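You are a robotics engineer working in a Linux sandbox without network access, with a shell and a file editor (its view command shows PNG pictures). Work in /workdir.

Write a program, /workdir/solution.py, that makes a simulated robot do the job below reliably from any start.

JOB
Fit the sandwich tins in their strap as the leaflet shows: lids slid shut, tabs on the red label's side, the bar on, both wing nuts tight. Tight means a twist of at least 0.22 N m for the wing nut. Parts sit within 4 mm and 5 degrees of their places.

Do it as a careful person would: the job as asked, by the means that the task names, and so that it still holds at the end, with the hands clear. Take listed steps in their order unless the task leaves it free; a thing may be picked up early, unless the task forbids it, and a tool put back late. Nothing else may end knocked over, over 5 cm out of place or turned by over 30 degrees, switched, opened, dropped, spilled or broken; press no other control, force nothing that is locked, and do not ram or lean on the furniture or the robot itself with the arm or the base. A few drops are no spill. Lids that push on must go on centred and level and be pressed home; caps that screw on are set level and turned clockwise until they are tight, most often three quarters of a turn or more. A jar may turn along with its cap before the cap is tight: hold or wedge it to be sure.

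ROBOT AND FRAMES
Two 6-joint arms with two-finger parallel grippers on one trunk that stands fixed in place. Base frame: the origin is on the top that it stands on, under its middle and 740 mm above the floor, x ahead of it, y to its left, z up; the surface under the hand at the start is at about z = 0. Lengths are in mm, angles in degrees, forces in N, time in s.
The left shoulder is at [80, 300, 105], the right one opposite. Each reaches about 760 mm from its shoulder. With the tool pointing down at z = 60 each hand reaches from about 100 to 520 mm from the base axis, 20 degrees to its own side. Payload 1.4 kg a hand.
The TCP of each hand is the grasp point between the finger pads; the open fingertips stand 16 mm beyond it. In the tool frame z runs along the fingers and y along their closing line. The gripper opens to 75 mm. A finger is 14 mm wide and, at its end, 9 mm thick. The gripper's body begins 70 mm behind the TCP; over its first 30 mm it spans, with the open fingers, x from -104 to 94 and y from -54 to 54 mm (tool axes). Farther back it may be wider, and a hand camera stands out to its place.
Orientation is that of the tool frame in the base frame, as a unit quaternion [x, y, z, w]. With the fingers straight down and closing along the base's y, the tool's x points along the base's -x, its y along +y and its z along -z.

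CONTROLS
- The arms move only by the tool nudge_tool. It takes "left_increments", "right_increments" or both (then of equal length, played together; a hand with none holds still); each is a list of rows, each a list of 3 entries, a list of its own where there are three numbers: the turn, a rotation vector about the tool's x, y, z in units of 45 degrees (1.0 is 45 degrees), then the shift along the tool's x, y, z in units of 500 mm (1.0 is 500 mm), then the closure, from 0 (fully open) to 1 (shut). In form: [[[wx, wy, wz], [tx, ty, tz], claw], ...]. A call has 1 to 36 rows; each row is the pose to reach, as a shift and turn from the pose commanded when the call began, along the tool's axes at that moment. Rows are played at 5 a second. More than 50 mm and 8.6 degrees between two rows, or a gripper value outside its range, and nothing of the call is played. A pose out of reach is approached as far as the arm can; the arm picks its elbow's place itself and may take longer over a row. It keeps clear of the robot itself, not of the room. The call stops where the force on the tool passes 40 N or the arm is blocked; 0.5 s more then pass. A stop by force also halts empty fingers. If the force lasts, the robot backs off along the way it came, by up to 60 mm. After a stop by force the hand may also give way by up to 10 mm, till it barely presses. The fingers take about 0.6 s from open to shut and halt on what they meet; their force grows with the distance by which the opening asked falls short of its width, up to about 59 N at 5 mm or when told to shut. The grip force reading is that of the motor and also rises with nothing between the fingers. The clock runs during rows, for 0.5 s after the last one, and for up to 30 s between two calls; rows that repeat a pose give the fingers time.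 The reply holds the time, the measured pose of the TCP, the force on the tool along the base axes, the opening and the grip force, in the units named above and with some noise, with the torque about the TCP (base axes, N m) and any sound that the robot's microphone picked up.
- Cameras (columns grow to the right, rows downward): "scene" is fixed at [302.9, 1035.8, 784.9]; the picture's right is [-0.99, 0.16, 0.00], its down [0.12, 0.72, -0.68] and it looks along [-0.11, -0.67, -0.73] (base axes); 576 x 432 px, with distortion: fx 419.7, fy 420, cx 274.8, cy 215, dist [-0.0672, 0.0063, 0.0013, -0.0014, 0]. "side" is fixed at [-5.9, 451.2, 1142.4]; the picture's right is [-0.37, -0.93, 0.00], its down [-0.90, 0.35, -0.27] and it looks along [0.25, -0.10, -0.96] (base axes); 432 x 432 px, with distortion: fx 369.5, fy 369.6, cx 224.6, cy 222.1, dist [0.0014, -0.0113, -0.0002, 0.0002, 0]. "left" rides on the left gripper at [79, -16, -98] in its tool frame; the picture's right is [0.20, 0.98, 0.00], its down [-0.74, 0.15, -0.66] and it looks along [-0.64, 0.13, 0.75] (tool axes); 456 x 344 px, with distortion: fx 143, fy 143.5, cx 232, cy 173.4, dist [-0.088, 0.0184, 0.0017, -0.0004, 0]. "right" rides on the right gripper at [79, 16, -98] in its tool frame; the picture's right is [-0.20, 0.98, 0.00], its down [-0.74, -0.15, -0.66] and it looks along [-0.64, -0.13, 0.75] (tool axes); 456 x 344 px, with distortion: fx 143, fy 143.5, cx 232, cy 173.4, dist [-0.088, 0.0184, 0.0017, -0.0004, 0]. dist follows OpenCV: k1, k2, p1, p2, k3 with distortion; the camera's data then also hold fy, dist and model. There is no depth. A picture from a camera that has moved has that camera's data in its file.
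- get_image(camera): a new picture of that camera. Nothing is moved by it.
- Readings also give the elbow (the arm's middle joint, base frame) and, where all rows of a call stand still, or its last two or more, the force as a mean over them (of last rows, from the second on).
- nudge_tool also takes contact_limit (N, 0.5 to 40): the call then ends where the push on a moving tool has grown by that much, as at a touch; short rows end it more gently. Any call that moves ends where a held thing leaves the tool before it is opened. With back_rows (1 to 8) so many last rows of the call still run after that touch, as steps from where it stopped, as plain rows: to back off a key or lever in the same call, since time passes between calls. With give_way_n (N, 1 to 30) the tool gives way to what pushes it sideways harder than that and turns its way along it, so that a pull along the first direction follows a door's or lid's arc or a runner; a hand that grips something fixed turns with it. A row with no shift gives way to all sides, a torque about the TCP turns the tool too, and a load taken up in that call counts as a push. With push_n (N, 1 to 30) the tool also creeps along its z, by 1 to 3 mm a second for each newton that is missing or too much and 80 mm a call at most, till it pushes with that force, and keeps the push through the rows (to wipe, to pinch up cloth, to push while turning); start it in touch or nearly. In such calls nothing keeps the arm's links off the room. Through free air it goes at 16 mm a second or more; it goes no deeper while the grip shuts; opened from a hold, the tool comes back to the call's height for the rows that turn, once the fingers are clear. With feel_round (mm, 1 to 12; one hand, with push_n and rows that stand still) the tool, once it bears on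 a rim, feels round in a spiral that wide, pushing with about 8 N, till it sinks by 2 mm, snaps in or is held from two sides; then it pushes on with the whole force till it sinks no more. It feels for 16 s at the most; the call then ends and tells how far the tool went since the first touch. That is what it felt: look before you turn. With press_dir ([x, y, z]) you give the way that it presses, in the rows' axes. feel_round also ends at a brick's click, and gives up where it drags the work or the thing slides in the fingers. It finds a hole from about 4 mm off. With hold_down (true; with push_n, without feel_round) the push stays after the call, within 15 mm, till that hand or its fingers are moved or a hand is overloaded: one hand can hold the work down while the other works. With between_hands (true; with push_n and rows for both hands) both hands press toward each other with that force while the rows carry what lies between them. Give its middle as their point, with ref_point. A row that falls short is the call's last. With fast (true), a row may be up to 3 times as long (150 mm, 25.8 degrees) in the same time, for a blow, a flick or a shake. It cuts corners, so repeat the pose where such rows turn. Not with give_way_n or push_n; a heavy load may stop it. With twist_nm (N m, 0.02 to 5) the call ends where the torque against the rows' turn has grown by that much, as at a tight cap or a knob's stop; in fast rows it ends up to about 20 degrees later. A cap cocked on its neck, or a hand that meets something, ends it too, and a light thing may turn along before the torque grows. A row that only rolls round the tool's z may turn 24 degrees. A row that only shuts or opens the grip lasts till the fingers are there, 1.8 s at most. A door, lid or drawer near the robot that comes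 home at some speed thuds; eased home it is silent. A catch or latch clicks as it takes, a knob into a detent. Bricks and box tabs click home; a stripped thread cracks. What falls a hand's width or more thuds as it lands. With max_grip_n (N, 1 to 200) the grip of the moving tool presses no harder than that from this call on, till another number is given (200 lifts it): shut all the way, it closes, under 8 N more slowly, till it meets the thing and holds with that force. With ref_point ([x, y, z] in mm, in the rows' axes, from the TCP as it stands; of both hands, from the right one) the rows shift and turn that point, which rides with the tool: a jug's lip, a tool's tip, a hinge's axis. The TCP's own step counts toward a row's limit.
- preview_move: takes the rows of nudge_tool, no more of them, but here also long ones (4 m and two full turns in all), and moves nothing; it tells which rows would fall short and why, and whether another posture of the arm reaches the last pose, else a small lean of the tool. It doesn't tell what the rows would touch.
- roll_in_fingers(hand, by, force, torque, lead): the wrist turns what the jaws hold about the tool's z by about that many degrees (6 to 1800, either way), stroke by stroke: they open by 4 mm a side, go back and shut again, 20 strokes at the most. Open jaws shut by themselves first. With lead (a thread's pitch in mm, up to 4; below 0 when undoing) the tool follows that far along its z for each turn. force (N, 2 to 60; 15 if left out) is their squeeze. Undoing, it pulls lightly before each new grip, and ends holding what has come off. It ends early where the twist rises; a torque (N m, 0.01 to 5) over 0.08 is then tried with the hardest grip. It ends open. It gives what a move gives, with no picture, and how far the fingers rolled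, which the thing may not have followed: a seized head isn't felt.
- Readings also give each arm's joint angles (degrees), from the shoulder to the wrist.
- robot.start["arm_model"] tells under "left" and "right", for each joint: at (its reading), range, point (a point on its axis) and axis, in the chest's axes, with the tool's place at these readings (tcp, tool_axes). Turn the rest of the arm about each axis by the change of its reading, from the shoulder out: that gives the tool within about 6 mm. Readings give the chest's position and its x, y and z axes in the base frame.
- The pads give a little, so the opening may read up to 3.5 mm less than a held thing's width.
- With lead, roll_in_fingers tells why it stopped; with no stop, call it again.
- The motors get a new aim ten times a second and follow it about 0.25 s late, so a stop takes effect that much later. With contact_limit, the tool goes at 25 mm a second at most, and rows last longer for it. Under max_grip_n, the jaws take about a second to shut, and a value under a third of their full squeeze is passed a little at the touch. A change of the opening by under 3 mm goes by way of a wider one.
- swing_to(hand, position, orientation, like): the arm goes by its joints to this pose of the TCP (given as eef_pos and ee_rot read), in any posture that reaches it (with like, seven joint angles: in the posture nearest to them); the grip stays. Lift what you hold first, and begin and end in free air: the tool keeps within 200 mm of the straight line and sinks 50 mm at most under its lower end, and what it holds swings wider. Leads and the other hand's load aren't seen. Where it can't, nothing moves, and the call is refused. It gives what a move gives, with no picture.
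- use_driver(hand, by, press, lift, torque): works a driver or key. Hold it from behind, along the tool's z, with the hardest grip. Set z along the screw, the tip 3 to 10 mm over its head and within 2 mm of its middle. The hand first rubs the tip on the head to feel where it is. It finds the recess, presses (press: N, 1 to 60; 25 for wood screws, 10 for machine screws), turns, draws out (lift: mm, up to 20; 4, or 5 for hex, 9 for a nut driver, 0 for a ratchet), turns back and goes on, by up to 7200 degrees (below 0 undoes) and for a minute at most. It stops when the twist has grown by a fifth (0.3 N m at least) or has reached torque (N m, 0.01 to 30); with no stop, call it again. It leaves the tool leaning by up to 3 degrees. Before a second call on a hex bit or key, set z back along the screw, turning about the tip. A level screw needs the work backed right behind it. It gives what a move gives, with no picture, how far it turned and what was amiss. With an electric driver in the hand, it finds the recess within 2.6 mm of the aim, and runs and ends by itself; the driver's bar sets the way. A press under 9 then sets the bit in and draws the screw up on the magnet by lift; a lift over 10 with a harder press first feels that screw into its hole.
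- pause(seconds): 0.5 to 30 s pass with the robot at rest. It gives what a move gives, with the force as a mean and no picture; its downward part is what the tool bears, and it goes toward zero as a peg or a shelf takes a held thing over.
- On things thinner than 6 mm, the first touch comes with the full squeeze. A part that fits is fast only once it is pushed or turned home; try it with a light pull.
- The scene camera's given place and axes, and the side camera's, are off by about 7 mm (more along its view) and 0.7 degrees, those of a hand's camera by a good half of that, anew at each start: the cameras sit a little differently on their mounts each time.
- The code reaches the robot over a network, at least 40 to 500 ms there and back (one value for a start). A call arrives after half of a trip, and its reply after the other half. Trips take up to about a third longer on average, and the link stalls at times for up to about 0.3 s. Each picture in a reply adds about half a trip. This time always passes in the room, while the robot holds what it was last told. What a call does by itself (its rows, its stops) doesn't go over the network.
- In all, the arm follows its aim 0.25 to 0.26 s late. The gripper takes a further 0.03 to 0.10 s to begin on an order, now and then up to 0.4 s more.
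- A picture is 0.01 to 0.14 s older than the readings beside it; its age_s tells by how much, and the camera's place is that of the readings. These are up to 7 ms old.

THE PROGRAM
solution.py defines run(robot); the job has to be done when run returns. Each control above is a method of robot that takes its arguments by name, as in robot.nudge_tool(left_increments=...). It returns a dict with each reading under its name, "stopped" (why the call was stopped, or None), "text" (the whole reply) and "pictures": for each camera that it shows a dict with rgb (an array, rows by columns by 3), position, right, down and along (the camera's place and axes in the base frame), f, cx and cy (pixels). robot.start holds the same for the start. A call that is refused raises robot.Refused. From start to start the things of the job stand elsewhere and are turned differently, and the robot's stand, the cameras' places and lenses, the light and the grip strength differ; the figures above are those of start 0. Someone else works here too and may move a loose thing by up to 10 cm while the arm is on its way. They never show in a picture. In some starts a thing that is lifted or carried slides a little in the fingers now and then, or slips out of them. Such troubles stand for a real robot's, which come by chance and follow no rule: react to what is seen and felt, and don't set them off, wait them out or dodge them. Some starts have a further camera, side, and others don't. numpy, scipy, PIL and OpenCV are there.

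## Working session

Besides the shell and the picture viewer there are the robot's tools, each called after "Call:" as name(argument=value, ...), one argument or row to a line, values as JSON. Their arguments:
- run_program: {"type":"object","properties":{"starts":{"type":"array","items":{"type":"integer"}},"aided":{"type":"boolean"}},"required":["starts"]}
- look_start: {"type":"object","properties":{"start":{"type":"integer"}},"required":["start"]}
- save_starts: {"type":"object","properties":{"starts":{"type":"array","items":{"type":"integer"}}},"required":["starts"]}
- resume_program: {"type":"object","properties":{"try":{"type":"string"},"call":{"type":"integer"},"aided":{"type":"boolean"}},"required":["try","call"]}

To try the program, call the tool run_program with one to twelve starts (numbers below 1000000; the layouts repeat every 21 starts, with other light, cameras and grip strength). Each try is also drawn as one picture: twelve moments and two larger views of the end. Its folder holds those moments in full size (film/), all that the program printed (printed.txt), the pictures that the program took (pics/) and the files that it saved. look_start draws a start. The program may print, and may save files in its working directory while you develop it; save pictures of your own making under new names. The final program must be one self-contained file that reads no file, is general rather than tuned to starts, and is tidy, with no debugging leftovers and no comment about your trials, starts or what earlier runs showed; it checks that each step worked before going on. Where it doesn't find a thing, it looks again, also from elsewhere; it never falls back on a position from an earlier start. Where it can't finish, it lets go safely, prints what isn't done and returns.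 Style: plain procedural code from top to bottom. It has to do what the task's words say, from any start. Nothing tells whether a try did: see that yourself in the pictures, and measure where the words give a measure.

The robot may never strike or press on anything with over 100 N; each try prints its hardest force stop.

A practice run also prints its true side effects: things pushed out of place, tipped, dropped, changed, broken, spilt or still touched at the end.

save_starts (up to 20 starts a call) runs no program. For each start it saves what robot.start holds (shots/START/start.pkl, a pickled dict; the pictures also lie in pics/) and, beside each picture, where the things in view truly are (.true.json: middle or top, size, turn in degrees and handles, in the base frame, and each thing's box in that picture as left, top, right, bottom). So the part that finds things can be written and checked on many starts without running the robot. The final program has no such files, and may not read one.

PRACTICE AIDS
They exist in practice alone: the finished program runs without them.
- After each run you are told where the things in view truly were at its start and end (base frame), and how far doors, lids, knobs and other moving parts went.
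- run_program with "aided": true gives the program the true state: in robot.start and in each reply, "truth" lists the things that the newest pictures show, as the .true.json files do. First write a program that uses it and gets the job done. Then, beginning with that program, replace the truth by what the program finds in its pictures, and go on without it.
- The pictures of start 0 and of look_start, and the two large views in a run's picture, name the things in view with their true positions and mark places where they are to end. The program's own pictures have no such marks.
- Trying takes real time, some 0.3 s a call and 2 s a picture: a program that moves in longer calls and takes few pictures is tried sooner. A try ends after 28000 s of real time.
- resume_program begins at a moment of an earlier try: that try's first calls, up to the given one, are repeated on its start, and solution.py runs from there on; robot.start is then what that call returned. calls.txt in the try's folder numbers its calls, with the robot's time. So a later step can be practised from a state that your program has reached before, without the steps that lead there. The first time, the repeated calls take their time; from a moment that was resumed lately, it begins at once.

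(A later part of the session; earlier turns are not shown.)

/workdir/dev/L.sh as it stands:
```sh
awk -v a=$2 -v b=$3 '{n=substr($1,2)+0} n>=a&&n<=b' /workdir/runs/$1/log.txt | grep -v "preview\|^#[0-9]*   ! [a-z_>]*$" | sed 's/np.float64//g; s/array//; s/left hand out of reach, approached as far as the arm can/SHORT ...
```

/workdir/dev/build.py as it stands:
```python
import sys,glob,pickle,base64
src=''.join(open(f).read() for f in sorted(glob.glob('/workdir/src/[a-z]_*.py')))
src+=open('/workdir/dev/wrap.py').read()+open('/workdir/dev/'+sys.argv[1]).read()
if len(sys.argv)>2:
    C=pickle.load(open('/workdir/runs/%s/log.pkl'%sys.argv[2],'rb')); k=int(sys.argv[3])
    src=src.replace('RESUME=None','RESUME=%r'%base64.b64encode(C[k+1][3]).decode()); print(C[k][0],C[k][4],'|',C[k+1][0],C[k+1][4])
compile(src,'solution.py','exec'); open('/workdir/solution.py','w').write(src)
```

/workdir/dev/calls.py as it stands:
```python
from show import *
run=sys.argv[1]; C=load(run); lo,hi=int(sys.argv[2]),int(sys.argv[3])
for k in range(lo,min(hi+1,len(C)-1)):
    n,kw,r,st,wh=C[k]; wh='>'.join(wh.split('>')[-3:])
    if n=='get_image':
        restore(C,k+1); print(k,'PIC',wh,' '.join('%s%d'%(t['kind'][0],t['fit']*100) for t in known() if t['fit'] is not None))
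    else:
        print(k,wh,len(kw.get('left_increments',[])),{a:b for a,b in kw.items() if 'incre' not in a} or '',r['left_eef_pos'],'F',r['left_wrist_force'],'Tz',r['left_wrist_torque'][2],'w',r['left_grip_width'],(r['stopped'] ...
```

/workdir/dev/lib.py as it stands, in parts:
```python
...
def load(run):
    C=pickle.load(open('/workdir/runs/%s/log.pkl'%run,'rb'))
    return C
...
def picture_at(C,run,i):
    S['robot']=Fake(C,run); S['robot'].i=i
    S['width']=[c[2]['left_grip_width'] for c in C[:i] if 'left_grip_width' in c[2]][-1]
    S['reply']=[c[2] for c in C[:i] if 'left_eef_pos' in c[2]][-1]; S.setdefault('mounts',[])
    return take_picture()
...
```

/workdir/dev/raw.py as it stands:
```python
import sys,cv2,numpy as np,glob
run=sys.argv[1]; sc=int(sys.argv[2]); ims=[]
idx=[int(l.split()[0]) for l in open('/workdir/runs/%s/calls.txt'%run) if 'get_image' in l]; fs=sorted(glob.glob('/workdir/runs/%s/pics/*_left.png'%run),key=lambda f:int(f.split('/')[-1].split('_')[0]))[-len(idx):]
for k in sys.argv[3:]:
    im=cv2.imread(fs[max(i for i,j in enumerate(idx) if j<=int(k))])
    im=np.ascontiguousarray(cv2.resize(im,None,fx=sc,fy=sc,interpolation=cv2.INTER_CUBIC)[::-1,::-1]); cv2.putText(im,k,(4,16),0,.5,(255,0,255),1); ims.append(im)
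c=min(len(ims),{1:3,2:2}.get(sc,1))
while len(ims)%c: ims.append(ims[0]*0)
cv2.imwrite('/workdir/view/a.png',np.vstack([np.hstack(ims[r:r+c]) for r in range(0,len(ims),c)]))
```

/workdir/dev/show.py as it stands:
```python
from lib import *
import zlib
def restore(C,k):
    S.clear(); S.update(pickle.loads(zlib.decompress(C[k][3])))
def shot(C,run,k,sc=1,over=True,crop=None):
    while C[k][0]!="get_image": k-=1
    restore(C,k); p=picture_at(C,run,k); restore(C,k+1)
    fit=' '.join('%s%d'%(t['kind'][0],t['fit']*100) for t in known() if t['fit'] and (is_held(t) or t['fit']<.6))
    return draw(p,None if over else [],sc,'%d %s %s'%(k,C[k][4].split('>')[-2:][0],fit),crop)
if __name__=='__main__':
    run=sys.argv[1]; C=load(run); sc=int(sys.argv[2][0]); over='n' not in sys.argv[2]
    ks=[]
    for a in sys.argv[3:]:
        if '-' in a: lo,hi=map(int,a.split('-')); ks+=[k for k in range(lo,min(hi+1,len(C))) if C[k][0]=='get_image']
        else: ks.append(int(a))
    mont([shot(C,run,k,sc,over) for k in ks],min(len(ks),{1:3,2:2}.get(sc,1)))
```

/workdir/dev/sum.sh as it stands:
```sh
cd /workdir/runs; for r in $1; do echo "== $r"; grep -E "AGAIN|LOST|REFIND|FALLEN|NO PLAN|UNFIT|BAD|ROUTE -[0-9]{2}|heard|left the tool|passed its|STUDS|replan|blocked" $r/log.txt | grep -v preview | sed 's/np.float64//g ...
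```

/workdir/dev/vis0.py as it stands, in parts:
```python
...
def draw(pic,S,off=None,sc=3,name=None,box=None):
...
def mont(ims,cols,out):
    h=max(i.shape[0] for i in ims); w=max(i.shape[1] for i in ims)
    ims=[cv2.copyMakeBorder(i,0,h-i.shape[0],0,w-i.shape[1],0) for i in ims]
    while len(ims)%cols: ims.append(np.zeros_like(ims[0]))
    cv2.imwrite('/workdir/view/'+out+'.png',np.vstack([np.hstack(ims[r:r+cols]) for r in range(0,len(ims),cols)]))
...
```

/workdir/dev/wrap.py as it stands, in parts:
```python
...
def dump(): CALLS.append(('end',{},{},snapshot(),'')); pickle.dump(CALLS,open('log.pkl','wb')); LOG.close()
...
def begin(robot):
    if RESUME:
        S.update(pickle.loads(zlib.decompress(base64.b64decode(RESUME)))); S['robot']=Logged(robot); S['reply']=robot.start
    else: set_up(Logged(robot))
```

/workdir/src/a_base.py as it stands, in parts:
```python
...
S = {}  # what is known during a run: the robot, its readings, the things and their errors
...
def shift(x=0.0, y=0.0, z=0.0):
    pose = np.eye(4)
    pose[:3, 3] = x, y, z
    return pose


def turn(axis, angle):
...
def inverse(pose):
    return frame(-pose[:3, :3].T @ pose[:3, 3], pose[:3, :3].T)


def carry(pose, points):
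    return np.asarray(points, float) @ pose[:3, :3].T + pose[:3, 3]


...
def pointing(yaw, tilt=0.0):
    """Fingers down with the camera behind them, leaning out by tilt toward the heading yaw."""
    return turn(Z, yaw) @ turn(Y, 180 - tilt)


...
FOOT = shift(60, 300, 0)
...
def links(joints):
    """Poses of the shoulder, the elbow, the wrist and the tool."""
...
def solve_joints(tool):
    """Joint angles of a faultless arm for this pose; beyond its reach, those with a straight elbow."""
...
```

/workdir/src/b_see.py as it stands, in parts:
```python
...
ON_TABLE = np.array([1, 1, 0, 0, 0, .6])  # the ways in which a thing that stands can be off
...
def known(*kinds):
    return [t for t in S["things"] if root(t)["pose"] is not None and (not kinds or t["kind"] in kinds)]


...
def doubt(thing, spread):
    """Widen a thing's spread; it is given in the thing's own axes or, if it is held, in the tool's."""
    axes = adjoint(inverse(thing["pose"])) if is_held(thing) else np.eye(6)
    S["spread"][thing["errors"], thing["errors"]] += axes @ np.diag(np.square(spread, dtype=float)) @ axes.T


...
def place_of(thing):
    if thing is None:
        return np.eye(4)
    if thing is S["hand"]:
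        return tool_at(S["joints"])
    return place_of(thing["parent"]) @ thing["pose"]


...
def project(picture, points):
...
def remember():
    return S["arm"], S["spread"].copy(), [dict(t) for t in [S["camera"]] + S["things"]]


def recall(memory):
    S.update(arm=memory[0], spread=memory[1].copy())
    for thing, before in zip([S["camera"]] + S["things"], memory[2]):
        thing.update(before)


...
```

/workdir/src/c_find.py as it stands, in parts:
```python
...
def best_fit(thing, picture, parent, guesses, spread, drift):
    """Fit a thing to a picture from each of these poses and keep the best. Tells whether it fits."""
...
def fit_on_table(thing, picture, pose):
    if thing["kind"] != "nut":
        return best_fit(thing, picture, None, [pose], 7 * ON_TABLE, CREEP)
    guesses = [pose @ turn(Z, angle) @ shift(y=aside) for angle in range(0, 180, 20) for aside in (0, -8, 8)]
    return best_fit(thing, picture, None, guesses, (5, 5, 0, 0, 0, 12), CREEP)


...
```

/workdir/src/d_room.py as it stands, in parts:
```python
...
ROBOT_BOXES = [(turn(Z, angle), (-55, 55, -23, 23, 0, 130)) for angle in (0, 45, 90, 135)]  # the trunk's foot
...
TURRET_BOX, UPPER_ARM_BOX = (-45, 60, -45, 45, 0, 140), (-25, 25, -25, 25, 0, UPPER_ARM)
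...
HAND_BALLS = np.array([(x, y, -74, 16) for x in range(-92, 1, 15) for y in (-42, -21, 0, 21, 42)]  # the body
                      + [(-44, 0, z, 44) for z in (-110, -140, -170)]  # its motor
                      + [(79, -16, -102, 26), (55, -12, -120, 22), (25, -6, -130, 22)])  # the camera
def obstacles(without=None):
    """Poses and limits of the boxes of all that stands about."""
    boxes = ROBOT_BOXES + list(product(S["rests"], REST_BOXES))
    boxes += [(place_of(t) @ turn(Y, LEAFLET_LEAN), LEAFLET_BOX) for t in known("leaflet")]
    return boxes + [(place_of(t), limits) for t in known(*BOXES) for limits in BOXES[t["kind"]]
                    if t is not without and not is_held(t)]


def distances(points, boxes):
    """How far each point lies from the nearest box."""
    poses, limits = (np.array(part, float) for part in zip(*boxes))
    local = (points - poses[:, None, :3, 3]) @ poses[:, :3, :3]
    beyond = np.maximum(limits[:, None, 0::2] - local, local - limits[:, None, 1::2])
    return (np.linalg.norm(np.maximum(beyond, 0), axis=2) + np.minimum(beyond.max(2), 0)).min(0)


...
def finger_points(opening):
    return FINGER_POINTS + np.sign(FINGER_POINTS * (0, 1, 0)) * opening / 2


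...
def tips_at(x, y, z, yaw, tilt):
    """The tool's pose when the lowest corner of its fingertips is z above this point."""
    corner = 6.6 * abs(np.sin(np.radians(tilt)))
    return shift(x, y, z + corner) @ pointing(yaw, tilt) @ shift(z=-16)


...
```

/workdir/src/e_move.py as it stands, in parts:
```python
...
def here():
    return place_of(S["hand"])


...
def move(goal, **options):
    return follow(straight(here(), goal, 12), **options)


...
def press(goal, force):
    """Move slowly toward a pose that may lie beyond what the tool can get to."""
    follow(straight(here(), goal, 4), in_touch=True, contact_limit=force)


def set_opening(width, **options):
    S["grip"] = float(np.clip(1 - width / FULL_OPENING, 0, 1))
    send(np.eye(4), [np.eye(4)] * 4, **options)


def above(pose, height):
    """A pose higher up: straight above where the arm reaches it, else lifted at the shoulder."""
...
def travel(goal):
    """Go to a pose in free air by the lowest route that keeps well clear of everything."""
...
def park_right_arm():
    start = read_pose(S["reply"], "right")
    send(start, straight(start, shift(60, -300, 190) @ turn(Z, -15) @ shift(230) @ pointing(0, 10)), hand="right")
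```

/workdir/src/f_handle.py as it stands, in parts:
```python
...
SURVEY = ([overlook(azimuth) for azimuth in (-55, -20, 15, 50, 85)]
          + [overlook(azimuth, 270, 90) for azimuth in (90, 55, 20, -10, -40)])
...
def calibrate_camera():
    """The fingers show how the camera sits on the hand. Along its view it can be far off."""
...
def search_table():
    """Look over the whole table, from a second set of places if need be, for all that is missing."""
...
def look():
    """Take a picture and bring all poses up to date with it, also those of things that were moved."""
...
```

```bash
cd /workdir/dev; bash sum.sh 024_start129 40 | tail -32 | cut -c1-100; python calls.py 024_start128 317 326; python calls.py 024_start132 493 530 | grep PIC | cut -c1-100
```

```text
#237 AGAIN lid
#305 AGAIN lid
#379   ! bring>carry_low  23 (left hand): the held thing left the tool
#381 LOST nut 0.2
#384 AGAIN nut
#387 replan nut 7.8 110.07
#390 replan nut 7.52 81.25
#393 replan nut 12.0 120.35
#396 replan nut 14.25 144.43
#400 replan nut 5.35 15.56
#411 BAD WIDTH nut 0.0 35
#414 REFIND nut (([ 85.8,  38.4,   0. ,   0. ,   0. , -34. ]), (0.64))
#417 replan nut 8.91 80.6
#536 REFIND nut (([ 12.6, -30.9,   0. ,   0. ,   0. ,  33.9]), (0.52))
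#536 ROUTE -18.46 [(5.964194071388454), (-32.73007969247281)]
#542 FALLEN nut [(0.62), 0, 0, (0.68), (0.48)] [114.4 118.    5.1  64.3  47.8 -88.2]
#542 replan nut 34.36 73.82
#542 NO PLAN nut [114.4 118.    5.1  45.3 -60.9  66.2]
#542 ROUTE -19.1 [(31.056923812463328), (-34.22344637001851)]
#548 FALLEN nut [(0.75), (0.63), (0.73), (0.69), (0.67)] [ 120.1  120.     6.4   72.    47.1 -109.2]
#548 NO PLAN nut [ 120.1  120.     6.4   72.    47.1 -109.2]
#548 ROUTE -14.68 [(-27.079185272886477), (-34.25010925837163)]
#554 FALLEN nut [(0.74), (0.65), (0.55), (0.71), (0.75)] [ 118.9  120.6    3.    69.4   45.2 -102.5]
#554 NO PLAN nut [ 118.9  120.6    3.    69.4   45.2 -102.5]
#554 ROUTE -15.43 [(-27.192241886473695), (-34.03584677178944)]
#560 FALLEN nut [(0.67), (0.75), (0.73), (0.73), (0.55)] [ 117.9  115.8    0.    -0.    -0.  -119.9]
#560 NO PLAN nut [ 117.9  115.8    0.    -0.    -0.  -119.9]
#560 ROUTE -17.96 [(-27.350064323470512), (-34.33495515193398)]
#566 FALLEN nut [(0.71), 0, (0.65), 0, 0] [ 122.6  101.3    0.    -0.    -0.  -179.2]
#577 BAD WIDTH nut 15.4 35
#583 replan nut 3.17 73.67
#586 replan nut 5.42 131.25
317 pick>grasp>ease 3 {'contact_limit': 6.0} [140.0, 354.0, 28.2] F [0.9, -0.6, 0.8] Tz 0.0 w 28.3 
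318 PIC pick>grasp>look s69 t84 l85 l81 l84 n83
319 pick>grasp>ease 2 {'contact_limit': 6.0} [140.5, 352.9, 25.7] F [-0.9, -1.1, 0.6] Tz -0.01 w 28.3 stopped in row 2 (left hand): the force on the tool changed 
320 PIC pick>grasp>look s69 t82 t86 l85 l79 l82 n82
321 pick>grasp>ease 2 {'contact_limit': 6.0} [140.3, 353.1, 25.8] F [0.6, 0.9, -0.3] Tz -0.01 w 28.3 stopped in row 2 (left hand): the force on the tool changed 
322 PIC pick>grasp>look s68 t84 t86 l85 l78 l82 n82
323 pick>grasp>ease 2 {'contact_limit': 6.0} [140.6, 353.2, 26.0] F [0.1, 1.1, -0.8] Tz 0.0 w 28.3 stopped in row 2 (left hand): the force on the tool changed 
324 PIC pick>grasp>look s68 t82 t86 l85 l79 l83 n82
325 pick>grasp>ease 2 {'contact_limit': 6.0} [140.6, 354.7, 25.7] F [-0.8, -0.8, -0.4] Tz -0.01 w 28.3 stopped in row 2 (left hand): the force on the tool changed 
326 PIC pick>grasp>look s69 t81 t85 l85 l84 l83 n83
495 PIC set_down>locate>look s66 l82 b78 n61
498 PIC grasp>locate>look s70 t77 l80 l80 l82 b83 n57
501 PIC grasp>locate>look s74 l80 l79 b76 n56
504 PIC grasp>locate>look s77 l79 b83 n54
507 PIC grasp>locate>look s71 l81 l73 l78 b84 n61
510 PIC grasp>locate>look s76 l80 l79 n57
513 PIC grasp>locate>look s73 l84 l80 l77 l74 b83 n57
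516 PIC pick>grasp>look s70 t86 l82 l73 l80 l81 b85 n54
518 PIC pick>grasp>look s72 l83 l72 l76 b85 n51
520 PIC pick>grasp>look s70 l83 l75 l79 b84 n36
524 PIC grasp>locate>look s74 l81 l79 l77 l56 b83 n71 n53
527 PIC grasp>locate>look s68 l82 l57 b82 n54
530 PIC grasp>locate>look s66 t73 l83 l76 b84 n53
```

```bash
cd /workdir/dev; cat > nutshow.py <<'E'
from show import *
ims=[]
for a in sys.argv[1:]:
    run,ks=a.split(':'); C=load(run)
    for k in map(int,ks.split(',')):
        restore(C,k); p=picture_at(C,run,k); restore(C,k+1); S['joints']=p['joints']
        view=inverse(place_of(S['camera']))
        n=min([t for t in known('nut') if not t['done']],key=lambda t:np.linalg.norm(place_of(t)[:3,3]-here()[:3,3]))
        u=project(p,carry(view@place_of(n),(0,0,8))).astype(int); crop=(max(u[0]-36,0),max(u[1]-28,0),u[0]+36,u[1]+28)
        ims.append(draw(p,[],4,'%d %.2f'%(k,n['fit'] or 0),crop))
mont(ims,5)
E
python nutshow.py 024_start132:495,498,504,516,520 024_start129:384,387,393,410,548 024_start128:310,318,326
```

```text
(no output)
```

View /workdir/view/a.png

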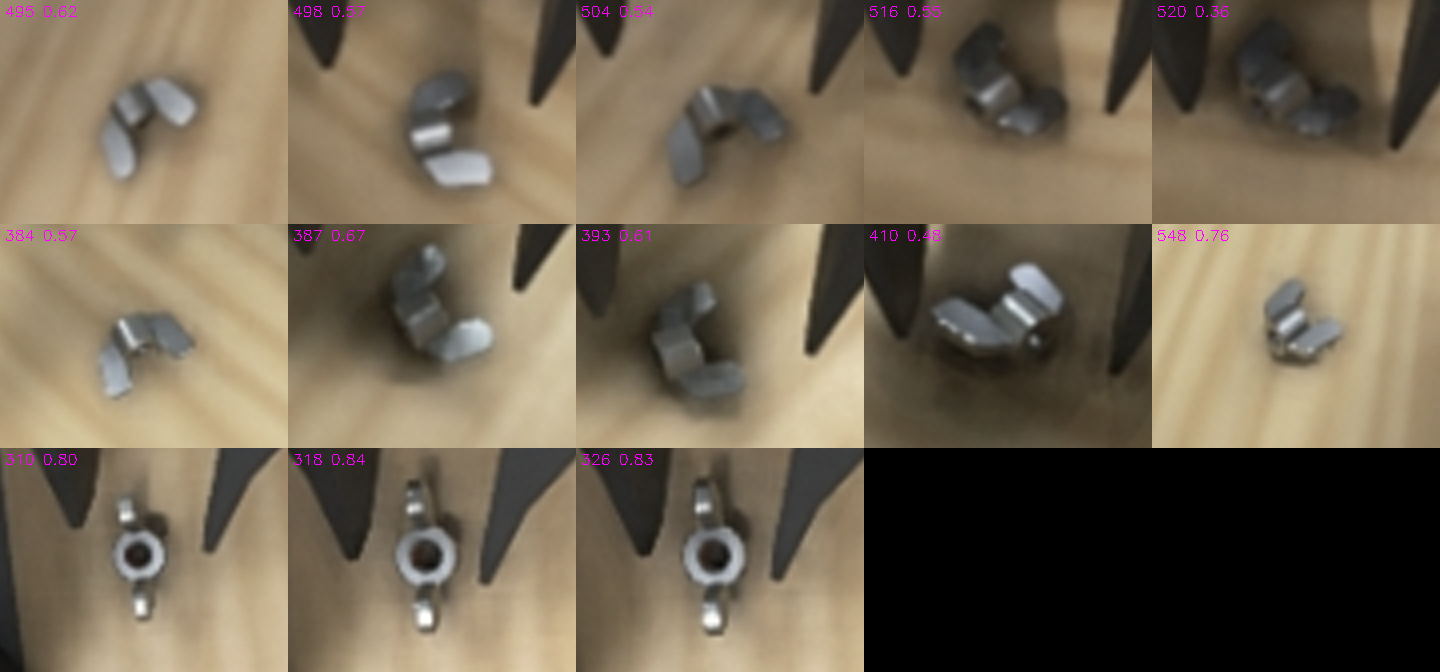

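```bash
cd /workdir/dev; cat > t33.py <<'E'
from show import *
def lying(pose,h,roll,pitch=90): return shift(*carry(pose,(0,0,10))[:2],7.3)@turn(Z,h)@turn(Y,pitch)@turn(Z,roll)@shift(z=-10)
for a in sys.argv[1:]:
    run,ks=a.split(':'); C=load(run)
    for k in map(int,ks.split(',')):
        restore(C,k); p=picture_at(C,run,k); restore(C,k+1); S['joints']=p['joints']
        n=min([t for t in known('nut') if not t['done']],key=lambda t:np.linalg.norm(place_of(t)[:3,3]-here()[:3,3]))
        was=place_of(n); was=shift(*was[:2,3]); m=remember(); t0=time.time()
        fit_on_table(n,p,was); up=n['fit']; recall(m); t1=time.time()
        best_fit(n,p,None,[lying(was,h,r) for h in range(0,360,20) for r in (-17,17)],(.5,5,5,12,4,4),0); t2=time.time()
        T=n['pose']; f1=n['fit']
        best_fit(n,p,None,[T],(2,2,2,10,15,15),0); T=n['pose']
        print(run[-3:],k,'up %.2f lying %.2f free %.2f'%(up or 0,f1 or 0,n['fit'] or 0),'mid',np.round(carry(T,(0,0,10)),1),'head %.0f pitch %.0f roll %.0f'%(np.degrees(np.arctan2(T[1,2],T[0,2])),np.degrees(np.arccos(T[2,2])),np.degrees(np.arcsin(T[2,1]))),'t %.1f %.1f'%(t1-t0,t2-t1))
E
OMP_NUM_THREADS=1 python t33.py 024_start132:495,498,501,504,507,510,513,516,518,520,527 024_start129:384,387,390,393,396,400,403,410,536,548 024_start128:310,318,326 024_start133:464,466,470
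```

```text
132 495 up 0.63 lying 0.77 free 0.81 mid [175.1 437.6   5.5] head -40 pitch 100 roll 22 t 2.4 3.5
132 498 up 0.60 lying 0.70 free 0.73 mid [177.5 438.5   4.8] head -38 pitch 95 roll 16 t 2.7 2.6
132 501 up 0.60 lying 0.72 free 0.71 mid [176.5 436.9   6.8] head -38 pitch 90 roll 20 t 2.1 3.6
132 504 up 0.54 lying 0.66 free 0.70 mid [175.5 436.4   6.8] head -36 pitch 92 roll 19 t 2.5 3.0
132 507 up 0.62 lying 0.77 free 0.78 mid [176.6 437.7   5.9] head -40 pitch 93 roll 16 t 2.3 2.7
132 510 up 0.58 lying 0.77 free 0.72 mid [176.2 436.7   7. ] head -38 pitch 92 roll 22 t 2.5 3.1
132 513 up 0.61 lying 0.69 free 0.68 mid [175.2 437.    7.6] head -40 pitch 94 roll 14 t 2.8 3.5
132 516 up 0.58 lying 0.66 free 0.67 mid [174.8 436.7   8.1] head -40 pitch 93 roll 12 t 2.6 3.0
132 518 up 0.56 lying 0.65 free 0.64 mid [175.3 437.2   7.7] head -41 pitch 93 roll 10 t 2.6 3.4
132 520 up 0.51 lying 0.51 free 0.49 mid [165.1 429.    8.6] head -31 pitch 90 roll -20 t 2.8 3.0
132 527 up 0.56 lying 0.52 free 0.56 mid [166.9 422.9   6.4] head -40 pitch 96 roll -22 t 2.7 3.3
129 384 up 0.61 lying 0.79 free 0.78 mid [154.  162.4   5. ] head -107 pitch 100 roll 16 t 2.2 3.4
129 387 up 0.64 lying 0.70 free 0.70 mid [153.  161.8   7.5] head -112 pitch 92 roll 19 t 2.8 3.7
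129 390 up 0.56 lying 0.67 free 0.69 mid [153.7 161.7   9. ] head -111 pitch 88 roll 22 t 2.9 3.9
129 393 up 0.61 lying 0.70 free 0.73 mid [153.3 161.4   7.8] head -113 pitch 93 roll 15 t 2.9 3.4
129 396 up 0.60 lying 0.78 free 0.74 mid [153.8 161.4   7.1] head -116 pitch 90 roll 18 t 2.8 3.7
129 400 up 0.57 lying 0.64 free 0.68 mid [155.1 156.4   8. ] head -155 pitch 82 roll -18 t 2.2 3.5
129 403 up 0.60 lying 0.64 free 0.65 mid [154.9 157.3   8.4] head -141 pitch 87 roll 15 t 2.3 3.4
129 410 up 0.55 lying 0.72 free 0.72 mid [151.5 160.3   5.2] head -112 pitch 90 roll 18 t 2.4 3.6
129 536 up 0.36 lying 0.38 free 0.29 mid [ 80.5 116.5   7.3] head -160 pitch 90 roll 17 t 1.9 2.5
129 548 up 0.68 lying 0.72 free 0.68 mid [116.6 113.    7.9] head -122 pitch 84 roll -9 t 1.8 3.2
128 310 up 0.79 lying 0.66 free 0.63 mid [131.4 344.5   7.4] head -164 pitch 90 roll -14 t 2.8 3.2
128 318 up 0.83 lying 0.65 free 0.60 mid [133.9 351.8   9.8] head 33 pitch 84 roll 15 t 2.8 3.0
128 326 up 0.83 lying 0.66 free 0.71 mid [130.6 345.9   6.6] head -146 pitch 96 roll -14 t 2.6 3.5Traceback (most recent call last):
  File "/workdir/dev/t33.py", line 6, in <module>
    restore(C,k); p=picture_at(C,run,k); restore(C,k+1); S['joints']=p['joints']
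                    ~~~~~~~~~~^^^^^^^^^
  File "/workdir/dev/lib.py", line 19, in picture_at
    return take_picture()
  File "/workdir/src/b_see.py", line 124, in take_picture
    picture = dict(S["robot"].get_image(camera="left")["pictures"]["left"])
                   ~~~~~~~~~~~~~~~~~~~~^^^^^^^^^^^^^^^
  File "/workdir/dev/lib.py", line 14, in get_image
    r=s.C[s.i][2]; return dict(r,pictures={camera:dict(r['pictures'][camera],rgb=rgb(s.C,s.run,s.i,camera))})
                                                       ~~~~~~~~~~~~~^^^^^^^^
KeyError: 'left'
```

```bash
cd /workdir/dev; cat > t34.py <<'E'
from show import *
run=sys.argv[1]; C=load(run)
for k in map(int,sys.argv[2:]):
    restore(C,k+1); T=here(); j=solve_joints(T); sh,el,wr,_=links(j); n=min(known('nut'),key=from_shoulder)
    print(k,C[k][2].get('stopped'),j,T[:3,3],'toolz',T[:3,2],'toolx',T[:3,0],'nut',place_of(n)[:3,3])
    B=np.c_[carry(T,HAND_BALLS[:,:3]),HAND_BALLS[:,3]]; fp=carry(T,finger_points(S['width']))
    for name,bx in (('turret',[(FOOT@turn(Z,-j[0]),TURRET_BOX)]),('upper',[(sh,UPPER_ARM_BOX)]),('robot',ROBOT_BOXES),('things',obstacles(without=n)[len(ROBOT_BOXES):])):
        d=distances(B[:,:3],bx)-B[:,3]; e=distances(fp,bx); print('  ',name,round(d.min()),HAND_BALLS[d.argmin()],round(e.min()),finger_points(S['width'])[e.argmin()])
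    print('   table',round((B[:,2]-B[:,3]).min()),round(fp[:,2].min()))
E
python t34.py 024_start128 320 338; bash L.sh 024_start128 345 470 110 | grep -v "ease stop" | head -24; python raw.py 2>&1 | tail -1; ls ../runs/024_start128/film
```

```text
320 None [-59.38  11.17 135.5   68.37  80.22  13.8 ] [136.71 353.81  23.5 ] toolz [-0.14 -0.57 -0.81] toolx [-0.19 -0.78  0.59] nut [134.68 344.49   0.  ]
   turret 5 [  79  -16 -102   26] 6 [ 6.5  16.95 16.  ]
   upper 17 [  79  -16 -102   26] 63 [  5.6   39.95 -52.7 ]
   robot 53 [-32  42 -74  16] 23 [ 4.3  16.95 16.  ]
   things 37 [-92 -42 -74  16] 62 [-66.6  -39.95 -52.7 ]
   table 13 7
338 None [-49.76  13.35 132.97  69.39  83.54   9.06] [139.16 353.93  22.97] toolz [-0.29 -0.52 -0.81] toolx [-0.39 -0.71  0.59] nut [134.67 344.76   0.  ]
   turret 8 [  79  -16 -102   26] 15 [ 6.5  16.95 16.  ]
   upper 12 [  79  -16 -102   26] 72 [  5.88  34.23 -39.45]
   robot 64 [-32  42 -74  16] 23 [ 6.5  16.95 16.  ]
   things 9 [-92 -42 -74  16] 42 [-66.6  -39.95 -52.7 ]
   table 12 6
#346 plan nut 87 [(124, 14.8, 71, True)]
#362 grip nut [ 1.8 -0.5 -3.9 -0.  -0.4  0. ] 0.83 [0.3, 0.3, -0.6]
#364 plan nut 87 [(133, 14.8, 86, True)]
#380 grip nut [ 1.2 -0.8 -4.3 -0.1 -0.1  0.1] 0.82 [-0.5, 0.6, -0.3]
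#382 plan nut 87 [(137, 14.8, 71, True)]
#398 grip nut [ 2.8 -0.2 -3.9 -0.1  0.2  0. ] 0.81 [0.5, -0.3, -0.9]
#400 plan nut 87 [(148, 14.8, 86, True)]
#416 grip nut [ 2.7  0.8 -3.4 -0.1 -0.1  0. ] 0.81 [1.3, 1.3, -0.1]
#418 plan nut 87 [(151, 14.8, 71, True)]
#434 grip nut [ 1.  -0.9 -4.6  0.   0.  -0.1] 0.8 [-0.8, -0.7, 0.1]
IndexError: list index out of range
00_0s.png
01_27s.png
02_89s.png
03_121s.png
04_161s.png
05_209s.png
06_290s.png
07_363s.png
08_457s.png
09_573s.png
10_759s.png
11_908s.png
```

```bash
cd /workdir/dev; python - <<'E'
from show import *
C=load('024_start128'); print(C[319][2]['text'][:700]); print([ (k,C[k][2].get('clock')) for k in (319,337,361,379,397,415,433)])
ims=[shot(C,'024_start128',326,2,False)]
im=cv2.imread('/workdir/runs/024_start128/film/10_759s.png'); print(im.shape); ims.append(cv2.resize(im,(917,688)))
mont(ims,2)
E
```

```text
clock: 663.5
left_eef_pos: [140.5, 352.9, 25.7]
left_ee_rot: [-0.604, 0.732, -0.183, -0.255]
left_wrist_force: [-0.9, -1.1, 0.6]
left_wrist_torque: [-0.01, 0.0, -0.01]
left_grip_width: 28.3
left_grasp_force: 0.0
left_joint angles: [-58.7, 11.3, 0.0, 135.0, 69.2, 80.2, 17.2]
left_elbow: [97.0, 360.3, 363.2]
right_eef_pos: [281.9, -359.5, 189.9]
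right_ee_rot: [0.132, 0.987, -0.012, 0.085]
right_wrist_force: [0.0, -0.7, -0.1]
right_wrist_torque: [0.0, -0.01, 0.03]
right_grip_width: 75.0
right_grasp_force: 0.1
right_joint angles: [-14.9, -6.9, 0.0, 95.2, 81.7, 90.2, 0.2]
right_elbow: [50.4, -298.1, 363.9]
left joints allow a turn about the tool's z of: [20.0, -30.0]
chest position: [-0.1, -0.0, 
[(319, 663.5), (337, 700.7), (361, 746.9), (379, 783.0), (397, 820.2), (415, 857.5), (433, 894.7)]
(400, 640, 3)
```

View /workdir/view/a.png

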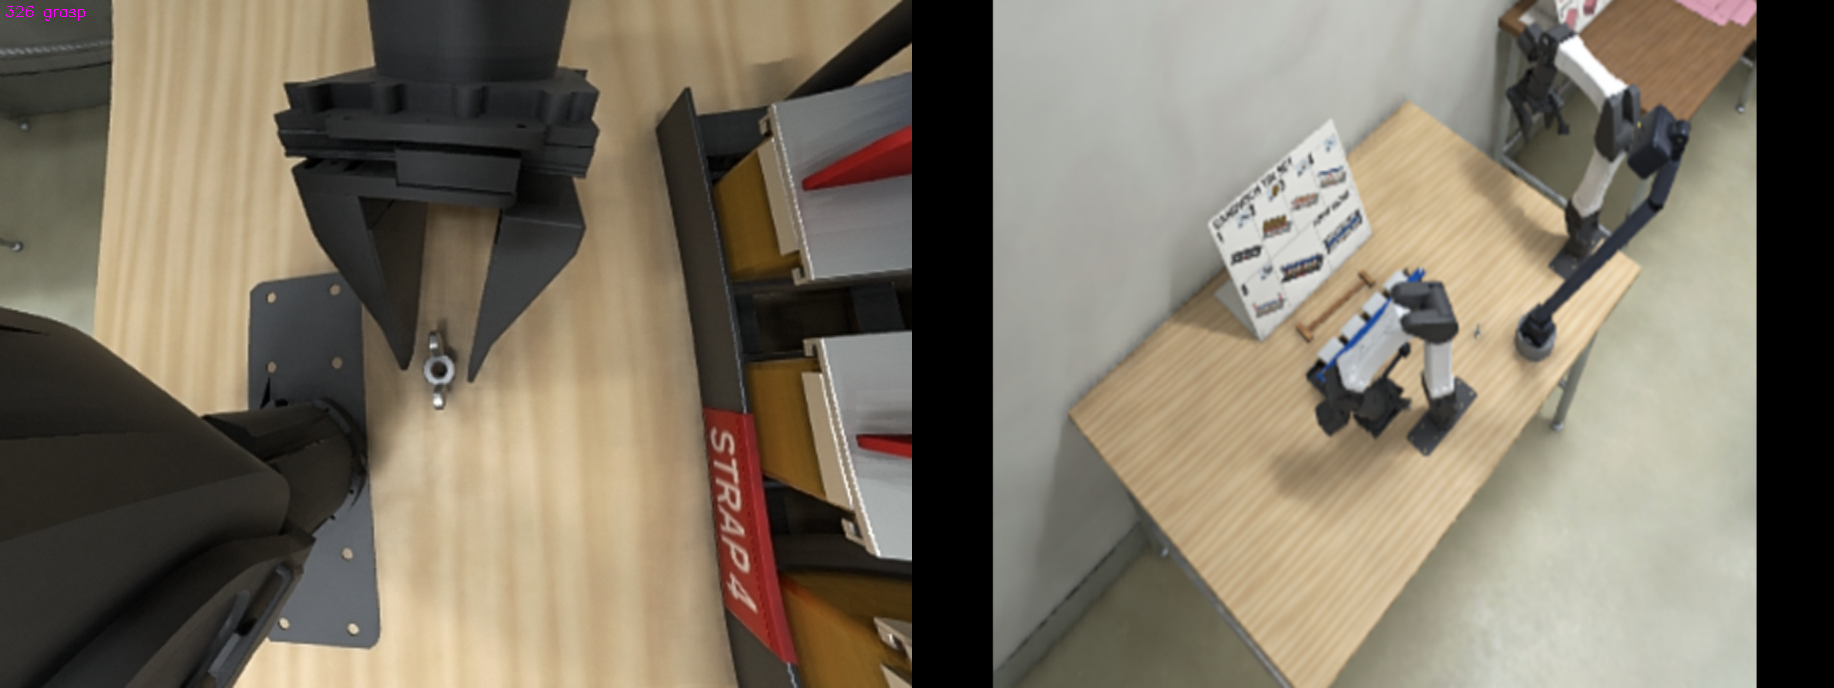

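```bash
cd /workdir; cat > dev/y11.py <<'E'
def run(robot):
    begin(robot); park_right_arm(); travel(SURVEY[0]); calibrate_camera(); search_table()
    for w,tilts in ((48,(0,-20,-26,-31,-36,-41)),(28,(-36,)),(48,(30,38,44,50))):
      set_opening(w)
      for t in tilts:
        x,y=(150,520) if t<=0 else (200,650)
        def at(z): return tips_at(x,y,z,68,t)
        travel(at(14)); look(); move(at(10)); look()
        press(at(-5),5); F=S['reply']['left_wrist_force']; look()
        B=carry(here(),HAND_BALLS[:,:3])[:,2]-HAND_BALLS[:,3]
        print(w,t,'tips %.1f balls %.1f'%(carry(here(),finger_points(w))[:,2].min(),B.min()),F,S['strap']['fit'])
        move(above(here(),30))
    dump()
E
python dev/build.py y11.py; python - <<'E'
import json,glob
for s in range(21):
    for f in glob.glob('/workdir/shots/%d/pics/*side.true.json'%s)[:1] or glob.glob('/workdir/shots/%d/pics/*scene.true.json'%s)[:1]:
        d=json.load(open(f)); d=d if isinstance(d,list) else d.get('things',d)
        print(s,[(t['name'][:5],[round(v) for v in t['middle'][:2]]) for t in d if 'tin' in t['name'] and 'strap' not in t['name'] or 'nut' in t['name']])
E
```

```text
Traceback (most recent call last):
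  File "<stdin>", line 5, in <module>
KeyError: 'middle'
```

```bash
cd /workdir; sed -i 's/x,y=(150,520) if t<=0 else (200,650)/x,y=(85,520) if t<=0 else (85,690)/; s/tips_at(x,y,z,68,t)/tips_at(x,y,z,86,t)/' dev/y11.py; python dev/build.py y11.py
```

```text
(no output)
```

Call:
run_program(
  starts=[130],
)

```text
start 130: the program ran to its end; ended at 138 s after 107 calls; force stops 0; side effects: none; picture: runs/033_start130/film.png
truly, at the start (base frame, mm): tin strap middle [319.0, 258.0, 39.0], turned -95.0 degrees; sandwich tin middle [270.0, 542.0, 24.0], turned -69.0 degrees; sliding lid middle [232.0, -4.0, 13.0], turned -90.0 degrees; sandwich tin middle [221.0, 665.0, 24.0], turned -109.0 degrees; sliding lid middle [223.0, -113.0, 13.0], turned -105.0 degrees; sandwich tin middle [409.0, 531.0, 24.0], turned -90.0 degrees; sliding lid middle [403.0, 6.0, 13.0], turned -83.0 degrees; sandwich tin middle [363.0, 643.0, 24.0], turned -106.0 degrees; sliding lid middle [354.0, -141.0, 13.0], turned -98.0 degrees; locking bar middle [433.0, 270.0, 18.0], turned -90.0 degrees; wing nut middle [158.0, 415.0, 11.0], turned -77.0 degrees; wing nut middle [145.0, 134.0, 11.0], turned -46.0 degrees; bar rest middle [433.0, 270.0, 7.0], turned -90.0 degrees; tin strap leaflet middle [600.0, 297.0, 133.0], turned -84.0 degrees
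truly, at the end (base frame, mm): tin strap middle [319.0, 258.0, 39.0], turned -95.0 degrees; sandwich tin middle [270.0, 542.0, 24.0], turned -69.0 degrees; sliding lid middle [232.0, -4.0, 13.0], turned -90.0 degrees; sandwich tin middle [221.0, 665.0, 24.0], turned -109.0 degrees; sliding lid middle [223.0, -113.0, 13.0], turned -105.0 degrees; sandwich tin middle [409.0, 531.0, 24.0], turned -90.0 degrees; sliding lid middle [403.0, 6.0, 13.0], turned -83.0 degrees; sandwich tin middle [363.0, 643.0, 24.0], turned -106.0 degrees; sliding lid middle [354.0, -141.0, 13.0], turned -98.0 degrees; locking bar middle [433.0, 270.0, 18.0], turned -90.0 degrees; wing nut middle [158.0, 415.0, 11.0], turned -77.0 degrees; wing nut middle [145.0, 134.0, 11.0], turned -46.0 degrees
48 0 tips 2.0 balls 76.0 [0.1, -1.2, 0.5] None
48 -20 tips 2.7 balls 41.7 [0.3, 0.0, 1.4] None
48 -26 tips 2.8 balls 30.2 [-0.7, 0.7, 0.6] None
48 -31 tips 5.7 balls 22.1 [-0.1, 0.2, 0.0] None
48 -36 tips 8.0 balls 13.7 [0.6, -1.2, -0.8] 0.8511607212054405
48 -41 tips 9.9 balls 9.0 [-0.6, 0.0, -0.3] 0.8133808288983128
28 -36 tips 8.4 balls 14.7 [-0.3, -1.4, -0.1] 0.8509993718976682
48 30 tips 1.8 balls 42.3 [0.5, -1.1, 0.5] None
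48 38 tips 1.7 balls 23.2 [-1.0, -1.2, 3.7] None
48 44 tips 1.3 balls 9.5 [-1.0, -1.1, 3.0] None
48 50 tips 1.2 balls -4.9 [-1.1, -1.1, 0.1] None
```

```bash
cd /workdir; cat > dev/y11.py <<'E'
def run(robot):
    begin(robot); park_right_arm(); travel(SURVEY[0]); calibrate_camera(); search_table()
    set_opening(34); st=S['strap']
    def probe(name,poses,end):
        base=place_of(st); travel(base@poses[0]); look(); base=place_of(st); out=[]
        for p in poses:
            move(base@p); doubt(st,2*ON_TABLE); look()
            d=np.linalg.norm(carry(place_of(st),(0,end,0))-carry(base,(0,end,0)))
            if d>2.5: break
        print(name,'moved %.1f'%d,'stud top in tool',carry(inverse(here())@place_of(st),(0,end,77))); move(base@poses[0]); move(above(here(),60))
    for z,x0 in ((88,-30),(83,-42),(77,-48),(68,-52),(58,-60)):
        probe('front',[shift(x,-200,z)@pointing(0) for x in range(x0,x0+36,3)],-180)
    for z,x in ((88,0),(80,-22),(68,-28),(68,0)):
        probe('side',[shift(x,180+y,z)@pointing(0) for y in range(42,10,-3)],180)
    dump()
E
python dev/build.py y11.py
```

```text
(no output)
```

Call:
run_program(
  starts=[130],
)

```text
start 130: the program ran to its end; ended at 227 s after 225 calls; force stops 0; side effects: none; picture: runs/034_start130/film.png
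truly, at the start (base frame, mm): tin strap middle [319.0, 258.0, 39.0], turned -95.0 degrees; sandwich tin middle [270.0, 542.0, 24.0], turned -69.0 degrees; sliding lid middle [232.0, -4.0, 13.0], turned -90.0 degrees; sandwich tin middle [221.0, 665.0, 24.0], turned -109.0 degrees; sliding lid middle [223.0, -113.0, 13.0], turned -105.0 degrees; sandwich tin middle [409.0, 531.0, 24.0], turned -90.0 degrees; sliding lid middle [403.0, 6.0, 13.0], turned -83.0 degrees; sandwich tin middle [363.0, 643.0, 24.0], turned -106.0 degrees; sliding lid middle [354.0, -141.0, 13.0], turned -98.0 degrees; locking bar middle [433.0, 270.0, 18.0], turned -90.0 degrees; wing nut middle [158.0, 415.0, 11.0], turned -77.0 degrees; wing nut middle [145.0, 134.0, 11.0], turned -46.0 degrees; bar rest middle [433.0, 270.0, 7.0], turned -90.0 degrees; tin strap leaflet middle [600.0, 297.0, 133.0], turned -84.0 degrees
truly, at the end (base frame, mm): tin strap middle [329.0, 236.0, 39.0], turned -92.0 degrees; sandwich tin middle [270.0, 542.0, 24.0], turned -69.0 degrees; sliding lid middle [232.0, -4.0, 13.0], turned -90.0 degrees; sandwich tin middle [221.0, 665.0, 24.0], turned -109.0 degrees; sliding lid middle [223.0, -113.0, 13.0], turned -105.0 degrees; sandwich tin middle [409.0, 531.0, 24.0], turned -90.0 degrees; sliding lid middle [403.0, 6.0, 13.0], turned -83.0 degrees; sandwich tin middle [363.0, 643.0, 24.0], turned -106.0 degrees; sliding lid middle [354.0, -141.0, 13.0], turned -98.0 degrees; locking bar middle [433.0, 270.0, 18.0], turned -90.0 degrees; wing nut middle [158.0, 415.0, 11.0], turned -77.0 degrees; wing nut middle [145.0, 134.0, 11.0], turned -46.0 degrees; bar rest middle [433.0, 270.0, 7.0], turned -90.0 degrees; tin strap leaflet middle [600.0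, 297.0, 133.0], turned -84.0 degrees
front moved 4.7 stud top in tool [-10.3  20.   11.9]
front moved 1.0 stud top in tool [-10.3  19.8   6.1]
front moved 2.8 stud top in tool [-35.2  19.    0.1]
front moved 5.7 stud top in tool [-33.8  17.   -9.1]
front moved 4.7 stud top in tool [-53.9  18.2 -19.6]
side moved 3.1 stud top in tool [  1.5 -28.4  10.2]
side moved 8.8 stud top in tool [-21.3 -29.5   1.6]
side moved 3.3 stud top in tool [-27.2 -29.6  -8.5]
side moved 5.7 stud top in tool [  0.7 -31.9  -8.7]
```

```bash
cd /workdir; cp -r src src_v4; cd dev; cat ed.py; cat t9.py t11.py | head -70; bash L.sh 024_start137 278 330 130 | head -30
```

```text
def sub(f,old,new):
    p='/workdir/src/'+f; s=open(p).read(); assert s.count(old)==1,(f,s.count(old),old); open(p,'w').write(s.replace(old,new))
def between(f,a,b,new):
    p='/workdir/src/'+f; s=open(p).read(); i=s.index(a); j=s.index(b,i) if b else len(s); open(p,'w').write(s[:i]+new+s[j:])
from t6 import *
def say(*a,**k): pass
def meets_robot(t): return False
import lib; lib.meets_robot=meets_robot
PERT=float(os.environ.get('PERT',0))
def nearest_loose(kind): return min((t for t in known(kind) if not t['done']),key=lambda t:(not ranked_grips(t,place_of(t),obstacles(without=t)),from_shoulder(t)))
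def stage(s):
    class R: start=dict(left_eef_pos=[397,297,132],left_ee_rot=[0,1,0,0],left_grip_width=75,pictures=dict(left=dict(position=[0,0,0],right=[1,0,0],down=[0,1,0],along=[0,0,1])))
    set_up(R); S['rests']=[]; T=truths(s)
    for t in S['things']:
        if t['kind'] not in [k for k,_ in T]: continue
        i=[k for k,_ in T].index(t['kind']); p=T.pop(i)[1]
        if t['kind']=='bar': p=p@shift(z=14); S['rests']=[p]
        put(t,None,FOOT@turn(Z,PERT)@inverse(FOOT)@p,np.zeros(6))
    x,y=cells(WORK_AREA); l=carry(inverse(place_of(S['strap'])),np.dstack([x,y,0*x])); S['table']=within(l[...,0],l[...,1],(-330,400,-560,560))
rad=from_shoulder
def desc(t,hold,spot):
    if hold is None: return " XXX"
    return ' %s%d:%d%s'%(t['kind'][0],rad(t),hold['cost'],'' if spot is None else '>%d'%np.hypot(*(spot[:2,3]-[60,300])))
if __name__=='__main__':
  for s in map(int,sys.argv[1:]):
    stage(s); line='%2d'%s; t0=time.time(); st=S['strap']
    for pocket in POCKETS:
        t=nearest_loose('tin')
        try: line+=desc(t,*plan_pick(t,lambda h:[on(st,0,pocket,2+z)@h for z in(0,28)]))
        except Trouble: line+=' XXX'
        put(t,st,shift(0,pocket,2),np.zeros(6)); t['done']=True
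    for tin in sorted(known('tin'),key=lambda t:t['pose'][1,3]):
        t=nearest_loose('lid')
        try: line+=desc(t,*plan_pick(t,lambda h:[on(tin,-b,0,LID_SEAT+z)@h for b,z in((93,15),(93,0),(0,0))]))
        except Trouble: line+=' XXX'
        put(t,tin,shift(z=LID_SEAT),np.zeros(6)); t['done']=True
    print(line,'%.1f'%(time.time()-t0),flush=True)
from t9 import *
for s in map(int,sys.argv[1:]):
    stage(s); line='%2d'%s; t0=time.time(); st=S['strap']
    for t,p in zip(known('tin'),POCKETS): put(t,st,shift(0,p,2),np.zeros(6))
    for t,p in zip(known('lid'),known('tin')): put(t,p,shift(z=LID_SEAT),np.zeros(6))
    bar=known('bar')[0]
    if abs(off_by(bar, place_of(st))[5])>90: bar['pose']=bar['pose']@turn(Z,180)
    try: line+=desc(bar,*plan_pick(bar,lambda h:[on(st,0,0,z)@h for z in(87,52)]))
    except Trouble: line+=' XXX'
    put(bar,st,shift(z=POST_TOP),np.zeros(6))
    for stud,t in zip(STUDS,sorted(known('nut'),key=rad)):
        try:
            line+=desc(t,*plan_pick(t,lambda h:[over_stud(stud,z,0,h) for z in(87,67)]))
            l,g=plan_strokes(t,stud); line+=' [%d %d]'%(l,g[0]['cost'])
        except Trouble as e: line+=' XXX '+str(e)
        put(t,st,shift(0,stud,60),np.zeros(6))
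    print(line,'%.1f'%(time.time()-t0),flush=True)
T=over_stud(180,70,33,across_hub(20)['held']); print(roll_at(180,T),joints_for(T)); T=over_stud(180,70,0,across_wings(20)['held']); print(roll_at(180,T),joints_for(T))
#278 lid [ 1.4 -0.5  1.1 -0.2  1.4  0. ] 0.81 None [-1.5, 2.9, 1.4]
#281 left lid [ 1.2 -0.7 43.5 -0.   0.1  0.1] 0.85
#281 plan lid 366 [(66, 61, 30, True)]
#282 ROUTE -5.0 [(11.09082620995857), (8.40578968771015)]
#284 REFIND lid (([ 39.4, -88.3,  -0. ,  -0. ,   0. ,  -9.3]), (0.8))
#284 replan lid 96.78 9.33
#284 NO PLAN lid [  44.4 -151.3    0.     0.     0.   -60.5]
#284 ROUTE -25.63 [(7.772853176120953), (-57.78091436058769)]
#285   ! pictures_from>travel SHORT: row 6 (row 6: the arm would meet the robot's body; short by 6.0 mm and 2.0 degrees)
#290 FALLEN lid [(0.88), (0.88), (0.83), (0.81), (0.82)] [  43.9 -151.2    0.     0.     0.   -60.7]
#290 NO PLAN lid [  43.9 -151.2    0.     0.     0.   -60.7]
#290 ROUTE -24.72 [(-23.70440985817315), (-57.67885089437363)]
#291   ! pictures_from>travel SHORT: row 5 (row 5: the arm would meet the robot's body; short by 6.0 mm and 1.0 degrees)
#296 FALLEN lid [(0.89), (0.89), (0.83), (0.83), (0.83)] [  43.1 -150.     0.     0.     0.   -60.6]
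#296 NO PLAN lid [  43.1 -150.     0.     0.     0.   -60.6]
#296 ROUTE -24.66 [(-24.00045427958374), (-57.55925836841559)]
#297   ! pictures_from>travel SHORT: row 5 (row 5: the arm would meet the robot's body; short by 6.0 mm and 1.0 degrees)
#302 FALLEN lid [(0.89), (0.89), (0.83), (0.82), (0.83)] [  43.2 -149.1    0.     0.     0.   -60.3]
#302 NO PLAN lid [  43.2 -149.1    0.     0.     0.   -60.3]
#302 ROUTE -24.68 [(-23.449443595545375), (-57.59762125019763)]
#303   ! pictures_from>travel SHORT: row 5 (row 5: the arm would meet the robot's body; short by 6.0 mm and 1.0 degrees)
#308 FALLEN lid [(0.88), (0.89), (0.82), (0.82), (0.82)] [  43.  -149.5    0.     0.     0.   -60.5]
#308 NO PLAN lid [  43.  -149.5    0.     0.     0.   -60.5]
#308 ROUTE -24.66 [(-23.335974594352592), (-57.54848737288144)]
#309   ! pictures_from>travel SHORT: row 5 (row 5: the arm would meet the robot's body; short by 7.0 mm and 1.0 degrees)
#314 FALLEN lid [(0.88), (0.88), (0.83), (0.83), (0.83)] [  43.4 -149.1    0.     0.     0.   -60.8]
#314 NO PLAN lid [  43.4 -149.1    0.     0.     0.   -60.8]
#314 ROUTE -24.67 [(-23.48699017335933), (-57.57937093939051)]
#315   ! pictures_from>travel SHORT: row 5 (row 5: the arm would meet the robot's body; short by 6.0 mm and 1.0 degrees)
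#320 FALLEN lid [(0.89), (0.89), (0.83), (0.83), (0.83)] [  43.6 -149.3    0.     0.     0.   -60.5]
```

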